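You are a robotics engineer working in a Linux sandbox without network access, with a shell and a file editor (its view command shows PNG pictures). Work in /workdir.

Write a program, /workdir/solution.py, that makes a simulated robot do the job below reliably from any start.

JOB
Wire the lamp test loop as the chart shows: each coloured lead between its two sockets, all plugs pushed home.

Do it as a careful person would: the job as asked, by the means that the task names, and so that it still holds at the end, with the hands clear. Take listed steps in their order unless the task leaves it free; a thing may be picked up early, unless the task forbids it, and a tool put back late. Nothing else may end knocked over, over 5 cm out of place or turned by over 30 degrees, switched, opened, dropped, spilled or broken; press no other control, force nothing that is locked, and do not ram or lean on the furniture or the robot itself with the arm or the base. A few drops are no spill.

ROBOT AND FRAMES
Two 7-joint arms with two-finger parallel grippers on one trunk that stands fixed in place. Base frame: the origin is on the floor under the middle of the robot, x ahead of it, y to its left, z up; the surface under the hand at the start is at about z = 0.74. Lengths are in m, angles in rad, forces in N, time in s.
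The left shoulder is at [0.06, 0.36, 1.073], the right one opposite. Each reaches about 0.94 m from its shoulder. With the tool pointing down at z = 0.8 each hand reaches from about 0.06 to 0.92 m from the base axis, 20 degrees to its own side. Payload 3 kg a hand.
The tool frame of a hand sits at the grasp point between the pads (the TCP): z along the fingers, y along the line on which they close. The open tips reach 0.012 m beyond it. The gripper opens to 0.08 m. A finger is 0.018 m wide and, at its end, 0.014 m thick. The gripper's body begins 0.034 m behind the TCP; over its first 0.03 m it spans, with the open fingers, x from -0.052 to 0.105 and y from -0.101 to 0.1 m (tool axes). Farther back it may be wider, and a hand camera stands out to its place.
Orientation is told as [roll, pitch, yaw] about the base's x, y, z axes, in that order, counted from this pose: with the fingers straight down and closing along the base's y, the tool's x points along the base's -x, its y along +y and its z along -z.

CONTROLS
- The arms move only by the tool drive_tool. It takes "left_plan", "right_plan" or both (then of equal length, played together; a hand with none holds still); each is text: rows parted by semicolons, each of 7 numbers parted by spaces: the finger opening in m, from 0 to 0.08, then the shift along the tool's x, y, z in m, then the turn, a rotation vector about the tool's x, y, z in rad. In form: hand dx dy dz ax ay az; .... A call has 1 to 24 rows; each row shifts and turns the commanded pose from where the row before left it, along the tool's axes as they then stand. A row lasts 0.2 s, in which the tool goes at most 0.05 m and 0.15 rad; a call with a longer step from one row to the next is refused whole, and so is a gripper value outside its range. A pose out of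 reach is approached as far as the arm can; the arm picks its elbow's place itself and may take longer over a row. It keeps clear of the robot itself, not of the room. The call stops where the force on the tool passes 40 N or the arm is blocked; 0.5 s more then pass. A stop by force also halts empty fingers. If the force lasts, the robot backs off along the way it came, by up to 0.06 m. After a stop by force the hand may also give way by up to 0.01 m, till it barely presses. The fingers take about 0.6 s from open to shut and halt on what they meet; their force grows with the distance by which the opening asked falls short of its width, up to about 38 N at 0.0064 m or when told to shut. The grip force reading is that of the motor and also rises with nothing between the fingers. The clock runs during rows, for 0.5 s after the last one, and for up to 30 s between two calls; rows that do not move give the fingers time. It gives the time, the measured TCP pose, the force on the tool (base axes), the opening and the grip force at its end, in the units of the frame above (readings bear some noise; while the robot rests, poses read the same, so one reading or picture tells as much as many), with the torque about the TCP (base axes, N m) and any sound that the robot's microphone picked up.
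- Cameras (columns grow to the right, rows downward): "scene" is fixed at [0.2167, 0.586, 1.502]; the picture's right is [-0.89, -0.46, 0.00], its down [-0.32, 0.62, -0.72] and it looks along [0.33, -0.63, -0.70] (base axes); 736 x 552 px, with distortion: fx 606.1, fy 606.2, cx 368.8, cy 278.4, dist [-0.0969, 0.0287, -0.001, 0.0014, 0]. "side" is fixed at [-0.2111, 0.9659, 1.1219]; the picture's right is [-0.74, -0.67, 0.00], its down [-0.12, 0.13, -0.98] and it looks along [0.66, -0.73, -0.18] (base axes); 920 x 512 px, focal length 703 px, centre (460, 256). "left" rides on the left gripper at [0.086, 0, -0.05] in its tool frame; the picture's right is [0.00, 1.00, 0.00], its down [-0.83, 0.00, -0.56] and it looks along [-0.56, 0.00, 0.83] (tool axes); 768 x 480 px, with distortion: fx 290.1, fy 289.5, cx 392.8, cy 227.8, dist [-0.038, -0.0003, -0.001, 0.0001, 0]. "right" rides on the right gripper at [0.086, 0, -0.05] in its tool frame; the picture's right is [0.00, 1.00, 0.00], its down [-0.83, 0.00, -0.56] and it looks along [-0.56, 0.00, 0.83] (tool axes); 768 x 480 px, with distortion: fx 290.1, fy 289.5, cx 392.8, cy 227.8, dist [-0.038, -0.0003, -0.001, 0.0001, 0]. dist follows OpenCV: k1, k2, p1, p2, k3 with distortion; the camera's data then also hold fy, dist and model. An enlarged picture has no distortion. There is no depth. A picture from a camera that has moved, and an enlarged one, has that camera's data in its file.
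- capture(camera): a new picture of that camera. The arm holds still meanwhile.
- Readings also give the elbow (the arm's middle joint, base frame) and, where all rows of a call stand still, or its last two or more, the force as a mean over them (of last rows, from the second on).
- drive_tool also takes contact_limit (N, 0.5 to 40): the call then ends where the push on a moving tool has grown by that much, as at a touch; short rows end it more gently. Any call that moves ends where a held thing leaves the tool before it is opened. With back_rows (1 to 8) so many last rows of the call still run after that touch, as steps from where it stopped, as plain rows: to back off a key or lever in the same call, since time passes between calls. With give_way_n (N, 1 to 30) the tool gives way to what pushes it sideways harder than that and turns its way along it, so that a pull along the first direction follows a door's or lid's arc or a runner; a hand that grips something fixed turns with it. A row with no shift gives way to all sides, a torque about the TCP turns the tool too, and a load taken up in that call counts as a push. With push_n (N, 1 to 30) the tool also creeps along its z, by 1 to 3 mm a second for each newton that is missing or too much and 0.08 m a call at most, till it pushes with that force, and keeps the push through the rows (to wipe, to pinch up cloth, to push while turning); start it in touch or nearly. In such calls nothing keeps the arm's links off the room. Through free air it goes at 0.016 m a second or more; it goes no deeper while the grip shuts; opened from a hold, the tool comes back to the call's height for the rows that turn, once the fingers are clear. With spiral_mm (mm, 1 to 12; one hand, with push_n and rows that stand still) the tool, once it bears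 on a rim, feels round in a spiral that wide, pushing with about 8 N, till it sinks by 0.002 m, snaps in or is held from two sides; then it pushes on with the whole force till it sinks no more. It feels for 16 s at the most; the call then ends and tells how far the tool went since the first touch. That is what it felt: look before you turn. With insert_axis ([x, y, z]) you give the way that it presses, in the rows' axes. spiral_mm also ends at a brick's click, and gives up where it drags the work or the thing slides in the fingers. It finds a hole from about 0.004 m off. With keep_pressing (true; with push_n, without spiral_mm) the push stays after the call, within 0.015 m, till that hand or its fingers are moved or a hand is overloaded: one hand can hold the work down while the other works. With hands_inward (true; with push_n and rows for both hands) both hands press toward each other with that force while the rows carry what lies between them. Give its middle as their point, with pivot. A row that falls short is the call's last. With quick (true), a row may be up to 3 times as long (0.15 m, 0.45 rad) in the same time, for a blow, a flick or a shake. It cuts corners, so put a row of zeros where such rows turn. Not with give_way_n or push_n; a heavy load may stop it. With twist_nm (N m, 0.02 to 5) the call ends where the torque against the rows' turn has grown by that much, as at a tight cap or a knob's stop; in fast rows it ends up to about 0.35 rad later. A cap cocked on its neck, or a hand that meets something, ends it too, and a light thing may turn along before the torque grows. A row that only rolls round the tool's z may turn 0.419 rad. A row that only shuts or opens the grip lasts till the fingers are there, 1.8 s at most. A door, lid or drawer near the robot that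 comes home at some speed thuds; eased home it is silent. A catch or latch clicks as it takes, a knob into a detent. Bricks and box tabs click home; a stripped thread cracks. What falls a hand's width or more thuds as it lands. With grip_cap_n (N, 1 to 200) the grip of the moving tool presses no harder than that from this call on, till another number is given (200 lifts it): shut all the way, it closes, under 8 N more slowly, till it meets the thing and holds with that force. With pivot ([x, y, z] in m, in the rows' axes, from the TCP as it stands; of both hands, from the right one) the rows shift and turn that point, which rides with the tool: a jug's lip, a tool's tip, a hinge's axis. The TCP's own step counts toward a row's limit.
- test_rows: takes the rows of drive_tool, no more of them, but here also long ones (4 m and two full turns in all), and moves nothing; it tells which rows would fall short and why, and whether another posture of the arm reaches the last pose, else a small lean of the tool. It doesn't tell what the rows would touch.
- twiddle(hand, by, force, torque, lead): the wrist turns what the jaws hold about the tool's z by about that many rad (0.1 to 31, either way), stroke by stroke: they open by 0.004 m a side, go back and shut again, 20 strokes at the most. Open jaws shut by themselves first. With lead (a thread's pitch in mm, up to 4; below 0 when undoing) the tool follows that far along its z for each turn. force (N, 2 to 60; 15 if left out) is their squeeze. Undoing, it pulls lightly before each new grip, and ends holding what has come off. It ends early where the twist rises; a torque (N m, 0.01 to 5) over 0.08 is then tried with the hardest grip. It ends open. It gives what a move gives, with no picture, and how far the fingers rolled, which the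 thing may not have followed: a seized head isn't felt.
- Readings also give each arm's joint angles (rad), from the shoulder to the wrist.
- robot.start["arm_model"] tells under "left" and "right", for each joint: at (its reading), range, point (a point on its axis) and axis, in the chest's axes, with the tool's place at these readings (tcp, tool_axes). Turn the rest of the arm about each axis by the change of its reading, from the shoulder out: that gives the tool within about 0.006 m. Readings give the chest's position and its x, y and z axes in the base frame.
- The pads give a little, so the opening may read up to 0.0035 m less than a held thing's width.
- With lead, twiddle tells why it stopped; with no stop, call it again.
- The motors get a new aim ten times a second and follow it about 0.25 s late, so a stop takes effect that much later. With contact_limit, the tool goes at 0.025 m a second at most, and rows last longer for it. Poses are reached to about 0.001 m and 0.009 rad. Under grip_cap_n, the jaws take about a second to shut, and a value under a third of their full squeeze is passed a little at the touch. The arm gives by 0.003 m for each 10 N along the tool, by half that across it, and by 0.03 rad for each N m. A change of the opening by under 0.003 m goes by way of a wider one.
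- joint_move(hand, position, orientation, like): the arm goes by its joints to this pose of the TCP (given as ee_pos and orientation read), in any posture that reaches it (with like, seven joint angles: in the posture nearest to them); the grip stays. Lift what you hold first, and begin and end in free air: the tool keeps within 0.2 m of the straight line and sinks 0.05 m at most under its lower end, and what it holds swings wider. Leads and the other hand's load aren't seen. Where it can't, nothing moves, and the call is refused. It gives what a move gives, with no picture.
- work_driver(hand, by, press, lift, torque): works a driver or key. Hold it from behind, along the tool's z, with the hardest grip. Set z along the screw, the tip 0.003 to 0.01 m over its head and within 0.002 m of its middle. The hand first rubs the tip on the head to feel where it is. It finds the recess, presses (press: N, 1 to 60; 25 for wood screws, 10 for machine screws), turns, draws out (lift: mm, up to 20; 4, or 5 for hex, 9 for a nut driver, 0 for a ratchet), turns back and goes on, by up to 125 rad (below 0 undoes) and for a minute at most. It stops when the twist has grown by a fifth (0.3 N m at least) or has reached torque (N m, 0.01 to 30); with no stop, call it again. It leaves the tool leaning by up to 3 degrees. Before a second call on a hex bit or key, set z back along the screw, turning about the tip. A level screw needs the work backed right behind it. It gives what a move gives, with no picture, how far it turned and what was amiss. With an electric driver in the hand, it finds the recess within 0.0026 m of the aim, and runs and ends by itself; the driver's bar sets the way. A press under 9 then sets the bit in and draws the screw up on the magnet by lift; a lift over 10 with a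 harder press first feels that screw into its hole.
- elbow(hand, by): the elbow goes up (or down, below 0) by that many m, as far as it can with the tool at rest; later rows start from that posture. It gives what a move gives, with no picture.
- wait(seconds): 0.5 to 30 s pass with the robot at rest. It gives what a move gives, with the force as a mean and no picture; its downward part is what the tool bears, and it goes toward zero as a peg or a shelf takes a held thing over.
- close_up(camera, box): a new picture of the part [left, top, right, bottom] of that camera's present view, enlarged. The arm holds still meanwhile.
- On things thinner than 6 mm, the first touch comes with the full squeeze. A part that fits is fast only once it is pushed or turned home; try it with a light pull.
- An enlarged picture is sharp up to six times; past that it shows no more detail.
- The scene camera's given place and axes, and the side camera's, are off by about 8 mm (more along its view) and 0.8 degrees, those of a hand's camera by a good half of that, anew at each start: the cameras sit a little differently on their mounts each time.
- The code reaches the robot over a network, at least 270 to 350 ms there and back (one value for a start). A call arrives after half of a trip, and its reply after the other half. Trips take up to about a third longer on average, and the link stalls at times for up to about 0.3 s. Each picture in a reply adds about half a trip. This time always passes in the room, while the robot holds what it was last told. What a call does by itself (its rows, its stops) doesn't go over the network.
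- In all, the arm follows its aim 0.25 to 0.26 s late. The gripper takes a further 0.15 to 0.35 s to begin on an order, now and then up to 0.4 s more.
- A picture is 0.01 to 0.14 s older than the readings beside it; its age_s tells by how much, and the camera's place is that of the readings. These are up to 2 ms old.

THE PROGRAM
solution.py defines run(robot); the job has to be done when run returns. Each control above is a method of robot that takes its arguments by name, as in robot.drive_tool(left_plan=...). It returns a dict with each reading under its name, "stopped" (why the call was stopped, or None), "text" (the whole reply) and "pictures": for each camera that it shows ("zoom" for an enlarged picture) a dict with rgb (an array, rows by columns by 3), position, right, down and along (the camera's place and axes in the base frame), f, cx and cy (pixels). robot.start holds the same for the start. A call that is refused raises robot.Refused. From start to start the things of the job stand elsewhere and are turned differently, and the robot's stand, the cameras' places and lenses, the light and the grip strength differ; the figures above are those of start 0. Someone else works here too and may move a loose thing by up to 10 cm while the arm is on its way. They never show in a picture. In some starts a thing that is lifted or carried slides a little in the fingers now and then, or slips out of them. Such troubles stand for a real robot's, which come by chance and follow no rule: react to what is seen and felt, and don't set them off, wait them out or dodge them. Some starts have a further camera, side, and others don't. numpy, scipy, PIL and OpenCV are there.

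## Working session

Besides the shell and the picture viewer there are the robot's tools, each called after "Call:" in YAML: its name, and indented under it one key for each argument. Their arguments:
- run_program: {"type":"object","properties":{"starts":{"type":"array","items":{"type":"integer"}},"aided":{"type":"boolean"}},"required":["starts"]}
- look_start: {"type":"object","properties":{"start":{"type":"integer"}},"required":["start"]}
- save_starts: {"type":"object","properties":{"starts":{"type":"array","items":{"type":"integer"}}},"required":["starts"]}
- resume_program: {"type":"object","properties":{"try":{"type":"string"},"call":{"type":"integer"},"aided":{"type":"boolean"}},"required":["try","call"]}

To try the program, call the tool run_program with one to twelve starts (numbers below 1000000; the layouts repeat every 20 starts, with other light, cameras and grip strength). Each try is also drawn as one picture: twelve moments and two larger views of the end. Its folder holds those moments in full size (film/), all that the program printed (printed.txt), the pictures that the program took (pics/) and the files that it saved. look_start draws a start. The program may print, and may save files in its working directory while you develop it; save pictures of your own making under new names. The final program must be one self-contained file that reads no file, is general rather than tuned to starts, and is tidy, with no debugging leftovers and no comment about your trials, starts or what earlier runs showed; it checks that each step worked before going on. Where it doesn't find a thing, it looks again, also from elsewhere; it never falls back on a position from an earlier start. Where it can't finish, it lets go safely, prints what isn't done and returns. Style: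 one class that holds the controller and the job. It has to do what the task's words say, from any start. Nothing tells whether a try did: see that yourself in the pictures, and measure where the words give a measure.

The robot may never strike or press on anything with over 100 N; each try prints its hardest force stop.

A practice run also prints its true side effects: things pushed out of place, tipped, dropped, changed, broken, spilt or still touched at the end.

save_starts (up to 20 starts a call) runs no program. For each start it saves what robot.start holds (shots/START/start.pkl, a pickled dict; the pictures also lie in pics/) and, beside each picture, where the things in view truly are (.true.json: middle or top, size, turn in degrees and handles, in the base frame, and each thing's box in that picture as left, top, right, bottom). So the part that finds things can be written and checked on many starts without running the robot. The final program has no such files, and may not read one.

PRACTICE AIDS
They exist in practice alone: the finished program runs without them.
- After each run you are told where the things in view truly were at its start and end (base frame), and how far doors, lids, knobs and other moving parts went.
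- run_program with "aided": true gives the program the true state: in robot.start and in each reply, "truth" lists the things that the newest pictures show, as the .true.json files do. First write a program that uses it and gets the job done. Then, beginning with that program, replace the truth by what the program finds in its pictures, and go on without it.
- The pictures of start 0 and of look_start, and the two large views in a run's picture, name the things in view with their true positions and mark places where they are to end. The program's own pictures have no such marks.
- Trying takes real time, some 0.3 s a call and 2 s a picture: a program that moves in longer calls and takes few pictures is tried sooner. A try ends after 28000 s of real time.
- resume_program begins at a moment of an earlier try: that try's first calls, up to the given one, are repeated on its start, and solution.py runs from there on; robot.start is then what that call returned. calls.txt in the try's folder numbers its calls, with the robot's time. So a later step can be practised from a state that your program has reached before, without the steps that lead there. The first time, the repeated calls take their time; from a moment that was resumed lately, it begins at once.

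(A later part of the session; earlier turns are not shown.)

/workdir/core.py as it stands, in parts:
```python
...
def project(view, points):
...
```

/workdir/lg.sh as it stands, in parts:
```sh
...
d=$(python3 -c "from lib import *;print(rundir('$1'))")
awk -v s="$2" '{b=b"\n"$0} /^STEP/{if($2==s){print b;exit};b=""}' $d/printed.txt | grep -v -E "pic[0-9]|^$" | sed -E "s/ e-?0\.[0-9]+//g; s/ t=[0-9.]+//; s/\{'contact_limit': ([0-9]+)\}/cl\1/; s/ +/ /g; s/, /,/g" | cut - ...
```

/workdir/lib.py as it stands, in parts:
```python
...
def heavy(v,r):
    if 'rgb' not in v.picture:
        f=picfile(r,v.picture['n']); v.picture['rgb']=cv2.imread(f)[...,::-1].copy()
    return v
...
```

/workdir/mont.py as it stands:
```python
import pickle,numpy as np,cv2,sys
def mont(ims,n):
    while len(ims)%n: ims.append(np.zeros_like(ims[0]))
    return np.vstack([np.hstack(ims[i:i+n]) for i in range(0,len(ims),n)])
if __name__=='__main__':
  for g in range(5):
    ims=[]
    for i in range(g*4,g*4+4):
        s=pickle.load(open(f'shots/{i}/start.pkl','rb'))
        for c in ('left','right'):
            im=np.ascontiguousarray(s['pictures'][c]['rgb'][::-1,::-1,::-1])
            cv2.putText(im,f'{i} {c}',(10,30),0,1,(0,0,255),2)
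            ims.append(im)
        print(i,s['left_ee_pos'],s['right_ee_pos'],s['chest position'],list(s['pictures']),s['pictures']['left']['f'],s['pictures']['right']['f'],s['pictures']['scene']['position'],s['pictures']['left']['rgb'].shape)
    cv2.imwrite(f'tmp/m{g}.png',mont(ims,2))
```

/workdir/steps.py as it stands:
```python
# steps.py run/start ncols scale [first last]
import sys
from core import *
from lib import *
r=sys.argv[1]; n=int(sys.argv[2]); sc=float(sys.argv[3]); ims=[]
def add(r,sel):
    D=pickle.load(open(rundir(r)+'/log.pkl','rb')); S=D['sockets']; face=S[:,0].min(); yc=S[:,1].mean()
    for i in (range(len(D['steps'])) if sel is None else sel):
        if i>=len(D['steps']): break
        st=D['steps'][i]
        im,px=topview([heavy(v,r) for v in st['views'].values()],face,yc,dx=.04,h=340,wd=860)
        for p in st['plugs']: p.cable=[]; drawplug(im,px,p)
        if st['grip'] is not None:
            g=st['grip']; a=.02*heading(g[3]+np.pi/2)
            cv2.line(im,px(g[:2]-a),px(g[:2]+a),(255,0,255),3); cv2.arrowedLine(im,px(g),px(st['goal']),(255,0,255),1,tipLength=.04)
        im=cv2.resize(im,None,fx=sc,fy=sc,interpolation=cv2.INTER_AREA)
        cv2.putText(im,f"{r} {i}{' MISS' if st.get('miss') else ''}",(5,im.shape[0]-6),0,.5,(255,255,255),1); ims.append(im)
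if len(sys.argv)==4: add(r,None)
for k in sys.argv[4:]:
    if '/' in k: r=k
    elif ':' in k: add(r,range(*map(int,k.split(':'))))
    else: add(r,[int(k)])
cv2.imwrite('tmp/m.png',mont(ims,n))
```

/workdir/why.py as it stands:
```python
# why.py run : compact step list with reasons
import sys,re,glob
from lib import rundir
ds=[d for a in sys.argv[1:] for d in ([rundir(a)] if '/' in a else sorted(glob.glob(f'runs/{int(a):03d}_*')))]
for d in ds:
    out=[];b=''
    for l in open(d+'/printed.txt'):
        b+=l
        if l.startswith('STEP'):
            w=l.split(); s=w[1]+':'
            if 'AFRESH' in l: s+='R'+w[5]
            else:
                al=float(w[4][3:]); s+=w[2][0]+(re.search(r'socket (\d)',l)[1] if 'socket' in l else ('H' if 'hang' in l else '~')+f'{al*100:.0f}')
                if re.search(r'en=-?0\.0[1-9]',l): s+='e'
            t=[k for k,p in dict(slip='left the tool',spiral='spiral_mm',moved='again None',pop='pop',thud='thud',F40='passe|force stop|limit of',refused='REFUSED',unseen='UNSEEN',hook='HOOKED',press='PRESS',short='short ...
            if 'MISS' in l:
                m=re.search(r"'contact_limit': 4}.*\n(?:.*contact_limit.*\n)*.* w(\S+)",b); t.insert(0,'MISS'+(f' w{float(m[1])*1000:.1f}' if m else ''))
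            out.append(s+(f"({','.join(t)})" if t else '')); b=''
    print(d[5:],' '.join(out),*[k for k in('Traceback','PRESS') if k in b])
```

Call:
run_program:
  starts: [100,101,102,103,104,105,106,107,108,109]

```text
start 100: the program ran to its end; ended at 1115 s after 416 calls; force stops 1, the hardest at 40 N; side effects: none; picture: runs/028_start100/film.png
truly, at the start (base frame, m): red test lead middle [0.531, -0.246, 0.743]; red banana plug middle [0.526, -0.091, 0.746], turned 87.0 degrees; red banana plug middle [0.57, -0.096, 0.746], turned 66.0 degrees; yellow test lead middle [0.455, 0.226, 0.743]; yellow banana plug middle [0.414, 0.075, 0.746], turned 104.0 degrees; yellow banana plug middle [0.457, 0.069, 0.746], turned 83.0 degrees; blue test lead middle [0.557, 0.155, 0.743]; blue banana plug middle [0.55, -0.001, 0.746], turned 96.0 degrees; blue banana plug middle [0.594, 0.004, 0.746], turned 85.0 degrees; green test lead middle [0.397, -0.233, 0.742]; green banana plug middle [0.411, -0.078, 0.746], turned -5.0 degrees; green banana plug middle [0.454, -0.088, 0.746], turned 2.0 degrees; brown bulb holder middle [0.49, 0.445, 0.765], turned 90.0 degrees; opal round bulb middle [0.63, 0.434, 0.783], turned 90.0 degrees; black bulb holder middle [0.49, 0.515, 0.765], turned 90.0 degrees; amber round bulb middle [0.63, 0.506, 0.783], turned 90.0 degrees
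truly, at the end (base frame, m): red test lead middle [0.482, 0.164, 0.765]; red banana plug middle [0.626, 0.094, 0.782], turned -64.0 degrees; red banana plug middle [0.626, 0.242, 0.782], turned -91.0 degrees; yellow test lead middle [0.541, -0.012, 0.754]; yellow banana plug middle [0.626, 0.182, 0.782], turned 150.0 degrees; yellow banana plug middle [0.626, -0.202, 0.782], turned -121.0 degrees; blue test lead middle [0.501, -0.153, 0.762]; blue banana plug middle [0.626, -0.054, 0.782], turned -172.0 degrees; blue banana plug middle [0.626, -0.262, 0.782], turned 90.0 degrees; green test lead middle [0.477, -0.038, 0.757]; green banana plug middle [0.626, 0.034, 0.782], turned 6.0 degrees; green banana plug middle [0.626, -0.114, 0.782], turned -12.0 degrees; brown bulb holder middle [0.49, 0.445, 0.765], turned 90.0 degrees; black bulb holder middle [0.49, 0.515, 0.765], turned 90.0 degrees; opal round bulb middle [0.63, 0.434, 0.783], turned 90.0 degrees; cream bulb holder middle [0.49, 0.585, 0.765], turned 90.0 degrees
                                                                                                                                                                                                                                                                                                                                                                                                                                                                                                                                                                                                                                                                                                                                                                                                                                                                                                                                                                                                                                                                                                                                                                                                                                                                                                                                                                                                        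                                                                                                                                                                                                                                                                                                                                                                                                                                                                                                                                                                                                                                                                                                                                                                                                                                                                                                                                                                                                                                                                                                                                         
RESULT 16 steps 1 misses [0, 1, 2, 3, 4, 5, 6, 7]

start 101: the program ran to its end; ended at 1016 s after 362 calls; force stops 0; side effects: none; picture: runs/028_start101/film.png
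truly, at the start (base frame, m): red test lead middle [0.615, -0.21, 0.743]; red banana plug middle [0.605, -0.054, 0.746], turned 89.0 degrees; red banana plug middle [0.649, -0.058, 0.746], turned 68.0 degrees; yellow test lead middle [0.514, 0.277, 0.743]; yellow banana plug middle [0.491, 0.123, 0.746], turned 111.0 degrees; yellow banana plug middle [0.534, 0.123, 0.746], turned 90.0 degrees; blue test lead middle [0.643, 0.267, 0.743]; blue banana plug middle [0.614, 0.122, 0.746], turned 80.0 degrees; blue banana plug middle [0.657, 0.109, 0.746], turned 81.0 degrees; green test lead middle [0.544, -0.125, 0.743]; green banana plug middle [0.496, 0.023, 0.746], turned 102.0 degrees; green banana plug middle [0.54, 0.03, 0.746], turned 76.0 degrees; opal round bulb middle [0.68, 0.434, 0.783], turned 90.0 degrees; brown bulb holder middle [0.54, 0.445, 0.765], turned 90.0 degrees; amber round bulb middle [0.68, 0.506, 0.783], turned 90.0 degrees; black bulb holder middle [0.54, 0.515, 0.765], turned 90.0 degrees
truly, at the end (base frame, m): red test lead middle [0.525, 0.167, 0.76]; red banana plug middle [0.673, 0.094, 0.782], turned -92.0 degrees; red banana plug middle [0.676, 0.242, 0.782], turned -147.0 degrees; yellow test lead middle [0.656, -0.001, 0.78]; yellow banana plug middle [0.676, -0.202, 0.782], turned -153.0 degrees; yellow banana plug middle [0.676, 0.182, 0.782], turned 90.0 degrees; blue test lead middle [0.538, -0.189, 0.759]; blue banana plug middle [0.676, -0.262, 0.782], turned -152.0 degrees; blue banana plug middle [0.676, -0.054, 0.782], turned 114.0 degrees; green test lead middle [0.537, -0.042, 0.756]; green banana plug middle [0.676, -0.114, 0.782], turned 61.0 degrees; green banana plug middle [0.676, 0.034, 0.782], turned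 -70.0 degrees; brown bulb holder middle [0.54, 0.445, 0.765], turned 90.0 degrees; black bulb holder middle [0.54, 0.515, 0.765], turned 90.0 degrees; cream bulb holder middle [0.54, 0.585, 0.765], turned 90.0 degrees; opal round bulb middle [0.68, 0.434, 0.783], turned 90.0 degrees
                                                                                                                                                                                                                                                                                                                                                                                                                                                                                                                                                                                                                                                                                                                                                                                                                                                                                                                                                                                                                                                                                                                                                                                                                                                                                                                                                                                                                                                                                                                                                                                                                                                                                                                                                                                                                                                                                                                                                                                                                                                                                                                                                                                                   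                                                                                                                                                                                                                                                                                                                                              
RESULT 13 steps 1 misses [0, 1, 2, 3, 4, 5, 6, 7]

start 102: the program ran to its end; ended at 1082 s after 395 calls; force stops 0; side effects: none; picture: runs/028_start102/film.png
truly, at the start (base frame, m): red test lead middle [0.705, -0.195, 0.743]; red banana plug middle [0.652, -0.062, 0.746], turned 135.0 degrees; red banana plug middle [0.689, -0.038, 0.746], turned 95.0 degrees; yellow test lead middle [0.477, 0.313, 0.724]; yellow banana plug middle [0.514, 0.164, 0.746], turned -153.0 degrees; yellow banana plug middle [0.552, 0.185, 0.746], turned -150.0 degrees; blue test lead middle [0.701, 0.219, 0.743]; blue banana plug middle [0.665, 0.067, 0.746], turned 85.0 degrees; blue banana plug middle [0.709, 0.063, 0.746], turned 74.0 degrees; green test lead middle [0.562, -0.228, 0.743]; green banana plug middle [0.559, -0.072, 0.746], turned 85.0 degrees; green banana plug middle [0.603, -0.077, 0.746], turned 59.0 degrees; brown bulb holder middle [0.59, 0.445, 0.765], turned 90.0 degrees; opal round bulb middle [0.73, 0.434, 0.783], turned 90.0 degrees; black bulb holder middle [0.59, 0.515, 0.765], turned 90.0 degrees
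truly, at the end (base frame, m): red test lead middle [0.592, 0.155, 0.754]; red banana plug middle [0.726, 0.094, 0.782], turned -6.0 degrees; red banana plug middle [0.726, 0.242, 0.782], turned 19.0 degrees; yellow test lead middle [0.631, -0.014, 0.767]; yellow banana plug middle [0.726, 0.182, 0.782], turned -90.0 degrees; yellow banana plug middle [0.726, -0.202, 0.782], turned 106.0 degrees; blue test lead middle [0.586, -0.131, 0.757]; blue banana plug middle [0.726, -0.054, 0.782], turned -19.0 degrees; blue banana plug middle [0.726, -0.262, 0.782], turned 40.0 degrees; green test lead middle [0.584, -0.071, 0.761]; green banana plug middle [0.726, 0.034, 0.782], turned -21.0 degrees; green banana plug middle [0.726, -0.114, 0.782], turned 60.0 degrees; brown bulb holder middle [0.59, 0.445, 0.765], turned 90.0 degrees; black bulb holder middle [0.59, 0.515, 0.765], turned 90.0 degrees; cream bulb holder middle [0.59, 0.585, 0.765], turned 90.0 degrees; opal round bulb middle [0.73, 0.434, 0.783], turned 90.0 degrees
                                                                                                                                                                                                                                                                                                                                                                                                                                                                                                                                                                                                                                                                                                                                                                                                                                                                                                                                                                                                                                                                                                                                                                                                                                                                                                                                                                                                           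                                                                                                                                                                                                                                                                                                                                                                                                                                                                                                                                                                                                                                                                                                                                                                                                                                                                                                                                                                                                                                                                                                                                      
RESULT 15 steps 2 misses [0, 1, 2, 3, 4, 5, 6, 7]

start 103: the program ran to its end; ended at 894 s after 333 calls; force stops 0; side effects: none; picture: runs/028_start103/film.png
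truly, at the start (base frame, m): red test lead middle [0.541, -0.351, 0.743]; red banana plug middle [0.553, -0.195, 0.746], turned 81.0 degrees; red banana plug middle [0.596, -0.205, 0.746], turned 60.0 degrees; yellow test lead middle [0.487, 0.116, 0.743]; yellow banana plug middle [0.438, -0.033, 0.746], turned 105.0 degrees; yellow banana plug middle [0.474, -0.037, 0.746], turned 30.0 degrees; blue test lead middle [0.507, 0.09, 0.744]; blue banana plug middle [0.573, -0.051, 0.746], turned -151.0 degrees; blue banana plug middle [0.61, -0.026, 0.746], turned -153.0 degrees; green test lead middle [0.399, -0.368, 0.741]; green banana plug middle [0.45, -0.221, 0.746], turned -21.0 degrees; green banana plug middle [0.489, -0.241, 0.746], turned -19.0 degrees; opal round bulb middle [0.63, 0.334, 0.783], turned 90.0 degrees; amber round bulb middle [0.63, 0.406, 0.783], turned 90.0 degrees; brown bulb holder middle [0.49, 0.345, 0.765], turned 90.0 degrees; bulb rack middle [0.63, 0.406, 0.753], turned -90.0 degrees
truly, at the end (base frame, m): red test lead middle [0.489, 0.028, 0.766]; red banana plug middle [0.626, 0.142, 0.782], turned -2.0 degrees; red banana plug middle [0.626, -0.006, 0.782], turned 90.0 degrees; yellow test lead middle [0.547, -0.114, 0.754]; yellow banana plug middle [0.626, 0.082, 0.782], turned 91.0 degrees; yellow banana plug middle [0.626, -0.302, 0.782], turned 142.0 degrees; blue test lead middle [0.501, -0.243, 0.78]; blue banana plug middle [0.626, -0.154, 0.782], turned 90.0 degrees; blue banana plug middle [0.626, -0.362, 0.782], turned 90.0 degrees; green test lead middle [0.53, -0.049, 0.768]; green banana plug middle [0.626, -0.066, 0.782], turned 83.0 degrees; green banana plug middle [0.626, -0.214, 0.782], turned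 90.0 degrees; brown bulb holder middle [0.49, 0.345, 0.765], turned 90.0 degrees; black bulb holder middle [0.49, 0.415, 0.765], turned 90.0 degrees; cream bulb holder middle [0.49, 0.485, 0.765], turned 90.0 degrees; opal round bulb middle [0.63, 0.334, 0.783], turned 90.0 degrees
                                                                                                                                                                                                                                                                                                                                                                                                                                                                                                                                                                                                                                                                                                                                                                                                                                                                                                                                                                                                                                                                                                                                                                                                                                                                                                                                                                                                                                                                                                                                                                                                                                                                                                                                                                                                                                                                                                                                                                                                                                                                                                                                                                                                    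                                                                                                                                                                                                                                                                                                                                             
RESULT 11 steps 1 misses [0, 1, 2, 3, 4, 5, 6, 7]

start 104: the program ran to its end; ended at 991 s after 384 calls; force stops 0; side effects: none; picture: runs/028_start104/film.png
truly, at the start (base frame, m): red test lead middle [0.576, -0.284, 0.743]; red banana plug middle [0.54, -0.139, 0.746], turned 110.0 degrees; red banana plug middle [0.581, -0.126, 0.746], turned 85.0 degrees; yellow test lead middle [0.474, 0.244, 0.744]; yellow banana plug middle [0.404, 0.096, 0.746], turned -25.0 degrees; yellow banana plug middle [0.464, 0.094, 0.746], turned -112.0 degrees; blue test lead middle [0.492, 0.184, 0.743]; blue banana plug middle [0.542, 0.033, 0.746], turned -165.0 degrees; blue banana plug middle [0.582, 0.058, 0.746], turned -161.0 degrees; green test lead middle [0.428, -0.136, 0.743]; green banana plug middle [0.414, 0.019, 0.746], turned 90.0 degrees; green banana plug middle [0.458, 0.017, 0.746], turned 63.0 degrees; opal round bulb middle [0.63, 0.434, 0.783], turned 90.0 degrees; wiring chart middle [0.857, 0.064, 0.873], turned -91.0 degrees; amber round bulb middle [0.63, 0.506, 0.783], turned 90.0 degrees; brown bulb holder middle [0.49, 0.445, 0.765], turned 90.0 degrees
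truly, at the end (base frame, m): red test lead middle [0.485, 0.16, 0.771]; red banana plug middle [0.626, 0.094, 0.782], turned 11.0 degrees; red banana plug middle [0.626, 0.242, 0.782], turned 91.0 degrees; yellow test lead middle [0.53, -0.01, 0.771]; yellow banana plug middle [0.626, 0.182, 0.782], turned 154.0 degrees; yellow banana plug middle [0.626, -0.202, 0.782], turned -156.0 degrees; blue test lead middle [0.513, -0.132, 0.761]; blue banana plug middle [0.626, -0.054, 0.782], turned 140.0 degrees; blue banana plug middle [0.626, -0.262, 0.782], turned 91.0 degrees; green test lead middle [0.488, -0.043, 0.755]; green banana plug middle [0.626, -0.114, 0.782], turned 4.0 degrees; green banana plug middle [0.626, 0.034, 0.782], turned -49.0 degrees; brown bulb holder middle [0.49, 0.445, 0.765], turned 90.0 degrees; black bulb holder middle [0.49, 0.515, 0.765], turned 90.0 degrees; opal round bulb middle [0.63, 0.434, 0.783], turned 90.0 degrees; cream bulb holder middle [0.49, 0.585, 0.765], turned 90.0 degrees
                                                                                                                                                                                                                                                                                                                                                                                                                                                                                                                                                                                                                                                                                                                                                                                                                                                                                                                                                                                                                                                                                                                                                                                                                                                                                                                                                                                                              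                                                                                                                                                                                                                                                                                                                                                                                                                                                                                                                                                                                                                                                                                                                                                                                                                                                                                                                                                                                                                                                                                                                                   
RESULT 14 steps 1 misses [0, 1, 2, 3, 4, 5, 6, 7]

start 105: the program ran to its end; ended at 1074 s after 388 calls; force stops 0; side effects: none; picture: runs/028_start105/film.png
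truly, at the start (base frame, m): red test lead middle [0.598, -0.295, 0.743]; red banana plug middle [0.598, -0.139, 0.746], turned 85.0 degrees; red banana plug middle [0.641, -0.145, 0.746], turned 64.0 degrees; yellow test lead middle [0.45, 0.311, 0.742]; yellow banana plug middle [0.465, 0.156, 0.746], turned 175.0 degrees; yellow banana plug middle [0.508, 0.166, 0.746], turned 177.0 degrees; blue test lead middle [0.659, 0.157, 0.743]; blue banana plug middle [0.618, 0.021, 0.746], turned 59.0 degrees; blue banana plug middle [0.656, -0.001, 0.746], turned 80.0 degrees; green test lead middle [0.437, -0.13, 0.728]; green banana plug middle [0.478, 0.018, 0.746], turned -30.0 degrees; green banana plug middle [0.517, -0.004, 0.746], turned -30.0 degrees; opal round bulb middle [0.68, 0.434, 0.783], turned 90.0 degrees; brown bulb holder middle [0.54, 0.445, 0.765], turned 90.0 degrees; amber round bulb middle [0.68, 0.506, 0.783], turned 90.0 degrees; black bulb holder middle [0.54, 0.515, 0.765], turned 90.0 degrees
truly, at the end (base frame, m): red test lead middle [0.555, 0.145, 0.774]; red banana plug middle [0.676, 0.094, 0.782], turned 84.0 degrees; red banana plug middle [0.676, 0.242, 0.782], turned 89.0 degrees; yellow test lead middle [0.589, -0.011, 0.766]; yellow banana plug middle [0.676, 0.182, 0.782], turned 97.0 degrees; yellow banana plug middle [0.676, -0.202, 0.782], turned 162.0 degrees; blue test lead middle [0.551, -0.15, 0.757]; blue banana plug middle [0.676, -0.054, 0.782], turned -113.0 degrees; blue banana plug middle [0.676, -0.262, 0.782], turned -113.0 degrees; green test lead middle [0.538, -0.041, 0.755]; green banana plug middle [0.676, -0.114, 0.782], turned -90.0 degrees; green banana plug middle [0.676, 0.034, 0.782], turned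 59.0 degrees; brown bulb holder middle [0.54, 0.445, 0.765], turned 90.0 degrees; black bulb holder middle [0.54, 0.515, 0.765], turned 90.0 degrees; cream bulb holder middle [0.54, 0.585, 0.765], turned 90.0 degrees; opal round bulb middle [0.68, 0.434, 0.783], turned 90.0 degrees
                                                                                                                                                                                                                                                                                                                                                                                                                                                                                                                                                                                                                                                                                                                                                                                                                                                                                                                                                                                                                                                                                                                                                                                                                                                                                                                                                                                                                                                                                                                                                                                                                                                                                                                                                                                                                                                                                                                                                                                                                                                                                                                                                                                                    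                                                                                                                                                                                                                                                                                                                                             
RESULT 14 steps 2 misses [0, 1, 2, 3, 4, 5, 6, 7]

start 106: the program ran to its end; ended at 1048 s after 384 calls; force stops 0; side effects: none; picture: runs/028_start106/film.png
truly, at the start (base frame, m): red test lead middle [0.497, -0.269, 0.744]; red banana plug middle [0.501, -0.117, 0.746], turned -102.0 degrees; red banana plug middle [0.546, -0.117, 0.746], turned 10.0 degrees; yellow test lead middle [0.4, 0.261, 0.743]; yellow banana plug middle [0.401, 0.105, 0.746], turned 120.0 degrees; yellow banana plug middle [0.445, 0.111, 0.746], turned 99.0 degrees; blue test lead middle [0.492, 0.231, 0.743]; blue banana plug middle [0.482, 0.075, 0.746], turned 95.0 degrees; blue banana plug middle [0.526, 0.078, 0.746], turned 84.0 degrees; green test lead middle [0.47, -0.174, 0.743]; green banana plug middle [0.425, -0.026, 0.746], turned 60.0 degrees; green banana plug middle [0.467, -0.017, 0.746], turned 65.0 degrees; opal round bulb middle [0.58, 0.384, 0.783], turned 90.0 degrees; amber round bulb middle [0.58, 0.456, 0.783], turned 90.0 degrees; wiring chart middle [0.873, 0.041, 0.873], turned -90.0 degrees; bulb rack middle [0.58, 0.456, 0.753], turned -90.0 degrees
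truly, at the end (base frame, m): red test lead middle [0.435, 0.119, 0.773]; red banana plug middle [0.576, 0.192, 0.782], turned 93.0 degrees; red banana plug middle [0.576, 0.044, 0.782], turned 90.0 degrees; yellow test lead middle [0.479, -0.044, 0.771]; yellow banana plug middle [0.576, -0.252, 0.782], turned -98.0 degrees; yellow banana plug middle [0.576, 0.132, 0.782], turned 94.0 degrees; blue test lead middle [0.489, -0.152, 0.768]; blue banana plug middle [0.576, -0.104, 0.782], turned 137.0 degrees; blue banana plug middle [0.576, -0.312, 0.782], turned 142.0 degrees; green test lead middle [0.438, -0.093, 0.755]; green banana plug middle [0.576, -0.164, 0.782], turned 71.0 degrees; green banana plug middle [0.576, -0.016, 0.782], turned 59.0 degrees; brown bulb holder middle [0.44, 0.395, 0.765], turned 90.0 degrees; black bulb holder middle [0.44, 0.465, 0.765], turned 90.0 degrees; opal round bulb middle [0.58, 0.384, 0.783], turned 90.0 degrees; amber round bulb middle [0.58, 0.456, 0.783], turned 90.0 degrees
                                                                                                                                                                                                                                                                                                                                                                                                                                                                                                                                                                                                                                                                                                                                                                                                                                                                                                                                                                                                                                                                                                                                                                                                                                                                                                                                                                                                            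                                                                                                                                                                                                                                                                                                                                                                                                                                                                                                                                                                                                                                                                                                                                                                                                                                                                                                                                                                                                                                                                                                                                     
RESULT 15 steps 1 misses [0, 1, 2, 3, 4, 5, 6, 7]

start 107: the program ran to its end; ended at 918 s after 352 calls; force stops 0; side effects: none; picture: runs/028_start107/film.png
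truly, at the start (base frame, m): red test lead middle [0.56, -0.256, 0.743]; red banana plug middle [0.582, -0.101, 0.746], turned 77.0 degrees; red banana plug middle [0.624, -0.114, 0.746], turned 56.0 degrees; yellow test lead middle [0.501, 0.274, 0.743]; yellow banana plug middle [0.461, 0.123, 0.746], turned 160.0 degrees; yellow banana plug middle [0.506, 0.118, 0.746], turned 173.0 degrees; blue test lead middle [0.558, 0.244, 0.743]; blue banana plug middle [0.589, 0.098, 0.746], turned 46.0 degrees; blue banana plug middle [0.623, 0.098, 0.746], turned 93.0 degrees; green test lead middle [0.5, -0.158, 0.743]; green banana plug middle [0.495, -0.002, 0.746], turned 86.0 degrees; green banana plug middle [0.539, -0.007, 0.746], turned 60.0 degrees; opal round bulb middle [0.68, 0.434, 0.783], turned 90.0 degrees; brown bulb holder middle [0.54, 0.445, 0.765], turned 90.0 degrees; amber round bulb middle [0.68, 0.506, 0.783], turned 90.0 degrees; black bulb holder middle [0.54, 0.515, 0.765], turned 90.0 degrees
truly, at the end (base frame, m): red test lead middle [0.537, 0.166, 0.757]; red banana plug middle [0.676, 0.094, 0.782], turned -90.0 degrees; red banana plug middle [0.676, 0.242, 0.782], turned -75.0 degrees; yellow test lead middle [0.573, -0.018, 0.759]; yellow banana plug middle [0.676, 0.182, 0.782], turned 105.0 degrees; yellow banana plug middle [0.676, -0.202, 0.782], turned -81.0 degrees; blue test lead middle [0.565, -0.141, 0.76]; blue banana plug middle [0.676, -0.054, 0.782], turned 99.0 degrees; blue banana plug middle [0.676, -0.262, 0.782], turned 74.0 degrees; green test lead middle [0.538, -0.043, 0.756]; green banana plug middle [0.676, -0.114, 0.782], turned 32.0 degrees; green banana plug middle [0.676, 0.034, 0.782], turned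 -77.0 degrees; brown bulb holder middle [0.54, 0.445, 0.765], turned 90.0 degrees; black bulb holder middle [0.54, 0.515, 0.765], turned 90.0 degrees; cream bulb holder middle [0.54, 0.585, 0.765], turned 90.0 degrees; opal round bulb middle [0.68, 0.434, 0.783], turned 90.0 degrees
                                                                                                                                                                                                                                                                                                                                                                                                                                                                                                                                                                                                                                                                                                                                                                                                                                                                                                                                                                                                                                                                                                                                                                                                                                                                                                                                                                                                                                                                                                                                                                                                                                                                                                                                                                                                                                                                                                                                                                                                                                                                                                                                                                                                   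                                                                                                                                                                                                                                                                                                                                              
RESULT 13 steps 1 misses [0, 1, 2, 3, 4, 5, 6, 7]

start 108: the program ran to its end; ended at 1014 s after 386 calls; force stops 0; side effects: none; picture: runs/028_start108/film.png
truly, at the start (base frame, m): red test lead middle [0.629, -0.213, 0.744]; red banana plug middle [0.587, -0.073, 0.746], turned 99.0 degrees; red banana plug middle [0.63, -0.054, 0.746], turned 121.0 degrees; yellow test lead middle [0.497, 0.322, 0.743]; yellow banana plug middle [0.503, 0.166, 0.746], turned 121.0 degrees; yellow banana plug middle [0.546, 0.174, 0.746], turned 100.0 degrees; blue test lead middle [0.643, 0.259, 0.743]; blue banana plug middle [0.619, 0.112, 0.746], turned 82.0 degrees; blue banana plug middle [0.661, 0.101, 0.746], turned 83.0 degrees; green test lead middle [0.593, -0.109, 0.743]; green banana plug middle [0.5, 0.017, 0.746], turned 121.0 degrees; green banana plug middle [0.539, 0.038, 0.746], turned 92.0 degrees; opal round bulb middle [0.68, 0.434, 0.783], turned 90.0 degrees; brown bulb holder middle [0.54, 0.445, 0.765], turned 90.0 degrees; amber round bulb middle [0.68, 0.506, 0.783], turned 90.0 degrees; black bulb holder middle [0.54, 0.515, 0.765], turned 90.0 degrees
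truly, at the end (base frame, m): red test lead middle [0.544, 0.177, 0.768]; red banana plug middle [0.676, 0.242, 0.782], turned -90.0 degrees; red banana plug middle [0.676, 0.094, 0.782], turned 82.0 degrees; yellow test lead middle [0.589, -0.009, 0.765]; yellow banana plug middle [0.676, 0.182, 0.782], turned -85.0 degrees; yellow banana plug middle [0.676, -0.202, 0.782], turned -157.0 degrees; blue test lead middle [0.554, -0.143, 0.759]; blue banana plug middle [0.676, -0.054, 0.782], turned 165.0 degrees; blue banana plug middle [0.676, -0.262, 0.782], turned -110.0 degrees; green test lead middle [0.56, -0.08, 0.755]; green banana plug middle [0.676, -0.114, 0.782], turned -42.0 degrees; green banana plug middle [0.676, 0.034, 0.782], turned -71.0 degrees; brown bulb holder middle [0.54, 0.445, 0.765], turned 90.0 degrees; black bulb holder middle [0.54, 0.515, 0.765], turned 90.0 degrees; cream bulb holder middle [0.54, 0.585, 0.765], turned 90.0 degrees; opal round bulb middle [0.68, 0.434, 0.783], turned 90.0 degrees
                                                                                                                                                                                                                                                                                                                                                                                                                                                                                                                                                                                                                                                                                                                                                                                                                                                                                                                                                                                                                                                                                                                                                                                                                                                                                                                                                                                                        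                                                                                                                                                                                                                                                                                                                                                                                                                                                                                                                                                                                                                                                                                                                                                                                                                                                                                                                                                                                                                                                                                                                                         
RESULT 15 steps 0 misses [0, 1, 2, 3, 4, 5, 6, 7]

start 109: the program ran to its end; ended at 1078 s after 382 calls; force stops 0; side effects: none; picture: runs/028_start109/film.png
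truly, at the start (base frame, m): red test lead middle [0.652, -0.213, 0.743]; red banana plug middle [0.657, -0.057, 0.746], turned 83.0 degrees; red banana plug middle [0.701, -0.065, 0.746], turned 62.0 degrees; yellow test lead middle [0.548, 0.233, 0.743]; yellow banana plug middle [0.531, 0.078, 0.746], turned 113.0 degrees; yellow banana plug middle [0.575, 0.079, 0.746], turned 92.0 degrees; blue test lead middle [0.684, 0.175, 0.743]; blue banana plug middle [0.653, 0.022, 0.746], turned 87.0 degrees; blue banana plug middle [0.697, 0.02, 0.746], turned 76.0 degrees; green test lead middle [0.515, -0.296, 0.742]; green banana plug middle [0.549, -0.143, 0.746], turned 24.0 degrees; green banana plug middle [0.59, -0.159, 0.746], turned 18.0 degrees; brown bulb holder middle [0.59, 0.445, 0.765], turned 90.0 degrees; opal round bulb middle [0.73, 0.434, 0.783], turned 90.0 degrees; black bulb holder middle [0.59, 0.515, 0.765], turned 90.0 degrees; amber round bulb middle [0.73, 0.506, 0.783], turned 90.0 degrees
truly, at the end (base frame, m): red test lead middle [0.606, 0.168, 0.759]; red banana plug middle [0.726, 0.242, 0.782], turned 90.0 degrees; red banana plug middle [0.726, 0.094, 0.782], turned 107.0 degrees; yellow test lead middle [0.631, -0.008, 0.759]; yellow banana plug middle [0.726, 0.182, 0.782], turned 48.0 degrees; yellow banana plug middle [0.726, -0.202, 0.782], turned -129.0 degrees; blue test lead middle [0.585, -0.169, 0.758]; blue banana plug middle [0.726, -0.262, 0.782], turned -94.0 degrees; blue banana plug middle [0.726, -0.054, 0.782], turned -79.0 degrees; green test lead middle [0.577, -0.042, 0.757]; green banana plug middle [0.726, 0.034, 0.782], turned 77.0 degrees; green banana plug middle [0.726, -0.114, 0.782], turned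 47.0 degrees; brown bulb holder middle [0.59, 0.445, 0.765], turned 90.0 degrees; black bulb holder middle [0.59, 0.515, 0.765], turned 90.0 degrees; cream bulb holder middle [0.59, 0.585, 0.765], turned 90.0 degrees; opal round bulb middle [0.73, 0.434, 0.783], turned 90.0 degrees
                                                                                                                                                                                                                                                                                                                                                                                                                                                                                                                                                                                                                                                                                                                                                                                                                                                                                                                                                                                                                                                                                                                                                                                                                                                                                                                                                                                                                                                                                                                                                                                                                                                                                                                                                                                                                                                                                                                                                                                                                                                                                                                                                                                                    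                                                                                                                                                                                                                                                                                                                                             
RESULT 15 steps 1 misses [0, 1, 2, 3, 4, 5, 6, 7]
```

```bash
cd /workdir && python3 why.py 28/101; grep STEP runs/028_start101/printed.txt | grep "socket 2" | cut -c1-130; awk '/PRESS/{f=1} f' runs/028_start101/printed.txt | sed -E "s/ e-?0\.[0-9]+//g; s/ +/ /g" | cut -c1-150 | sed -n 17,38p
```

```text
028_start101 0:g5 1:g3 2:y6(spiral) 3:y1 4:bH17(hook) 5:b4 6:b7 7:rH23 8:rH22(MISS w0.0) 9:rH26 10:r~4 11:r0 12:r2(spiral) PRESS
STEP 12 red l al=0.000 at [0.617 0.155] yaw=-4 sk=0 en=0.00 plug_in l=15 c=0.09/0.09 -> socket 2 
 #306 drive t=881.0 l [0.6582, 0.1809, 0.89] o[ 0 -15 0] F[0.4, 0.0, -0.3] w0.0257 {'contact_limit': 12} 
 #307 pic72 left
 #308 joint t=883.5 l [0.6667, 0.0946, 0.8699] o[ 0 -15 0] F[0.1, 0.4, -0.1] w0.0257 
 #309 drive t=887.4 l [0.6673, 0.094, 0.8059] o[ 0 -15 0] F[0.1, -0.6, 0.4] w0.0257 {'contact_limit': 8} 
 #310 drive t=890.4 l [0.667, 0.0935, 0.7891] o[ 0 -15 0] F[0.1, 0.2, 1.9] w0.0257 {'contact_limit': 4} 
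 #311 drive t=892.0 l [0.6667, 0.0938, 0.789] o[ 0 -15 0] F[-2.1, 1.2, 1.2] w0.0114 
 #312 drive t=894.5 l [0.667, 0.0938, 0.7892] o[ 0 -15 0] F[-2.1, -0.2, 0.5] w0.0114 {'contact_limit': 20} STOP r9: touch 
 #313 drive t=896.1 l [0.6677, 0.0932, 0.7893] o[ 0 -15 0] F[-0.5, -1.4, -1.5] w0.0258 
 #314 drive t=901.0 l [0.6579, 0.0941, 0.8903] o[ 0 -15 0] F[-0.5, 0.6, -0.2] w0.0258 {'contact_limit': 12} 
 #315 pic73 left
 #316 joint t=903.0 l [0.6667, 0.0339, 0.8697] o[ 0 -15 0] F[-0.4, -0.4, -1.0] w0.0258 
 #317 drive t=906.8 l [0.6684, 0.0338, 0.8058] o[ 0 -15 0] F[0.4, -0.6, -0.7] w0.0258 {'contact_limit': 8} 
 #318 drive t=908.6 l [0.6669, 0.0335, 0.7965] o[ 0 -15 0] F[-0.6, 2.3, 1.1] w0.025 {'contact_limit': 4} STOP r5: touch 
 #319 drive t=910.2 l [0.6671, 0.0348, 0.7967] o[ 0 -15 0] F[0.0, 3.0, 0.1] w0.0116 
 #320 drive t=913.0 l [0.6673, 0.0343, 0.7975] o[ 0 -15 0] F[-1.0, 1.5, 2.0] w0.0116 {'contact_limit': 20} STOP r10: touch 
 #321 drive t=915.0 l [0.6673, 0.0343, 0.7974] o[ 0 -15 0] F[-1.0, -1.0, -0.2] w0.0255 
 #322 drive t=919.6 l [0.6587, 0.0338, 0.8886] o[ 0 -15 0] F[-0.2, -0.6, 0.0] w0.0255 {'contact_limit': 12} 
 #323 pic74 left
 #324 joint t=923.1 l [0.3902, 0.3603, 1.0602] o[0 0 0] F[-1.2, 0.3, 0.9] w0.0255 
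 #325 joint t=926.1 r [0.6662, -0.0544, 0.8702] o[ 0 -15 0] F[0.7, 1.0, 0.6] w0.0169 
 #326 drive t=929.9 r [0.6671, -0.0529, 0.8045] o[ 0 -15 0] F[0.7, -0.2, -1.4] w0.025 {'contact_limit': 8} 
 #327 drive t=932.0 r [0.6671, -0.054, 0.7909] o[ 1 -15 0] F[-0.3, 0.5, 1.7] w0.0253 {'contact_limit': 4} 
```

```bash
cd /workdir && awk -v s=12 '{b=b"\n"$0} /^STEP/{if($2==s){print b;exit};b=""}' runs/028_start101/printed.txt | sed -E "s/ e-?0\.[0-9]+//g; s/ t=[0-9.]+//; s/ +/ /g" | tail -n 20 | cut -c1-330; grep -n -o "heard[^']*" runs/028_start101/printed.txt | tr '\n' ' '; grep pic runs/028_start101/printed.txt | tail -3; python3 -c "
from core import *
from lib import *
D=pickle.load(open('runs/028_start101/log.pkl','rb')); print(D['sockets'].round(4))
ims=[]
for st in D['steps'][-2:]:
    v=heavy(st['views']['left'],'28/101')
    for k in (0,1,2,3):
        c=project(v,D['sockets'][k]).astype(int); ims.append(cv2.resize(v.picture['rgb'][c[1]-45:c[1]+15,c[0]-30:c[0]+30,::-1],None,fx=5,fy=5,interpolation=cv2.INTER_CUBIC))
cv2.imwrite('tmp/m.png',mont(ims,4))"
```

```text
 again [1. 0.]
 #269 drive l [0.6187, 0.1548, 0.7694] o[ 0 -15 -4] F[-0.5, 0.4, -0.3] w0.0185 
 #270 drive l [0.6171, 0.1553, 0.7547] o[ 0 -15 -4] F[-0.8, -0.2, 0.1] w0.0185 {'contact_limit': 4} 
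 #271 drive l [0.6173, 0.1556, 0.7549] o[ 0 -15 -4] F[-0.2, -0.7, -0.9] w0.0115 
 #272 drive l [0.6169, 0.1553, 0.8701] o[ 0 -15 -4] F[-0.2, -0.3, 0.2] w0.0115 {'contact_limit': 12} 
 #273 drive l [0.6188, 0.0947, 0.8707] o[ -1 -15 0] F[-0.5, 0.0, -0.5] w0.0114 {'contact_limit': 12} 
 #274 drive l [0.6172, 0.0935, 0.7892] o[ 0 -15 0] F[-0.2, -0.4, 0.0] w0.0114 
 #275 drive l [0.6374, 0.0942, 0.7905] o[ 0 -15 0] F[-0.6, 0.3, 0.3] w0.0114 
 #276 drive l [0.6382, 0.0935, 0.7906] o[ 0 -15 0] F[0.8, -0.2, -0.2] w0.0114 
 #277 drive l [0.6547, 0.094, 0.7888] o[ 0 -14 0] F[3.1, -1.2, -4.8] w0.0114 {'contact_limit': 6} STOP r11: touch 
 #278 drive l [0.6622, 0.0932, 0.7902] o[ 1 -14 1] F[0.1, 0.2, -0.1] w0.0114 {'push_n': 18, 'spiral_mm': 5} STOP r4: it sank and bears again, or is held from two sides ['the left tool went since the first touch: [0.005, -0.001, 0.0013]']
 #279 drive l [0.6628, 0.0931, 0.7906] o[ 1 -13 1] F[-3.7, 2.0, 0.8] w0.0114 {'contact_limit': 20} STOP r9: touch 
 #280 drive l [0.6627, 0.0931, 0.7905] o[ 1 -13 1] F[-0.1, -0.5, -0.8] w0.0176 
 #281 drive l [0.6617, 0.0941, 0.7893] o[ 0 -15 0] F[-0.1, 0.1, 0.0] w0.0176 
 #282 drive l [0.6617, 0.0942, 0.7892] o[ 0 -15 0] F[0.0, 0.3, -0.7] w0.0116 
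 #283 drive l [0.6628, 0.094, 0.7891] o[ 0 -15 0] F[-2.6, 0.4, 1.2] w0.0116 {'contact_limit': 20} STOP r10: touch ['heard: snap']
 #284 drive l [0.6635, 0.0947, 0.7899] o[ 0 -15 0] F[-0.6, -0.2, -0.3] w0.0255 
 #285 drive l [0.6549, 0.0941, 0.8899] o[ 0 -16 1] F[0.3, -0.4, 0.8] w0.0255 {'contact_limit': 12} 
 #286 pic68 left
STEP 12 red l al=0.000 at [0.617 0.155] yaw=-4 sk=0 en=0.00 plug_in l=15 c=0.09/0.09 -> socket 2 
54:heard: snap 76:heard: snap 99:heard: snap 122:heard: snap 169:heard: snap 191:heard: snap 283:heard: snap 310:heard: snap   #356 pic78 right
  #359 pic79 left
  #360 pic80 right
[[ 0.6854  0.2422  0.7816]
 [ 0.6854  0.182   0.7816]
 [ 0.6854  0.094   0.7817]
 [ 0.6853  0.0339  0.7818]
 [ 0.6852 -0.054   0.7816]
 [ 0.6848 -0.114   0.7819]
 [ 0.6844 -0.2016  0.7821]
 [ 0.6841 -0.2612  0.7823]]
```

View /workdir/tmp/m.png

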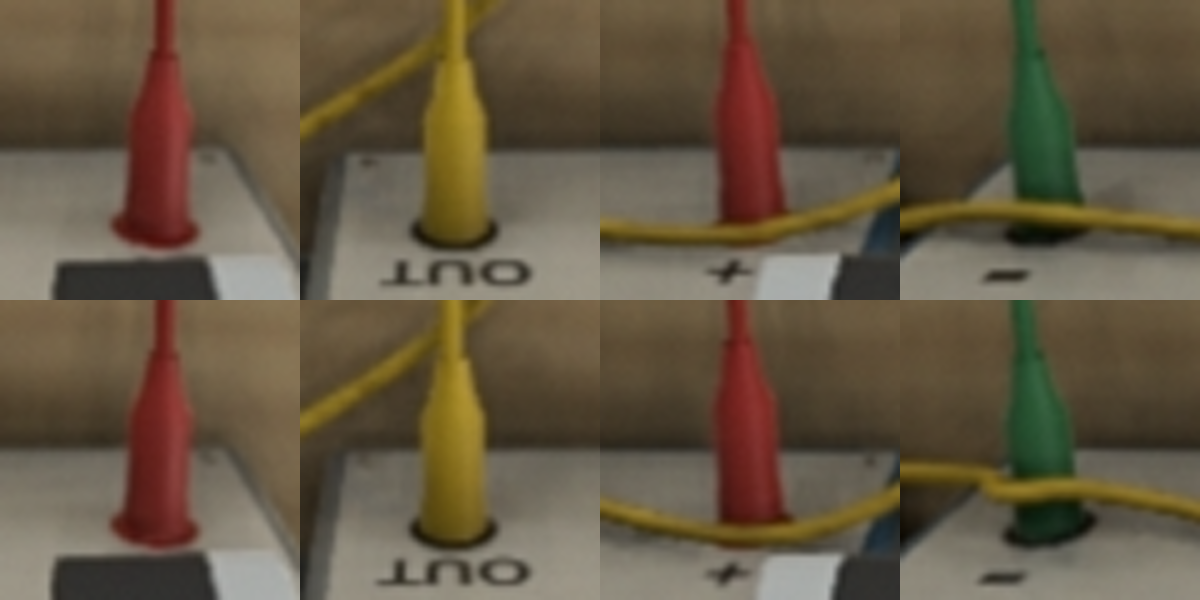

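```bash
cd /workdir && python3 steps.py 28/101 3 0.6 3:15
```

```text
(no output)
```

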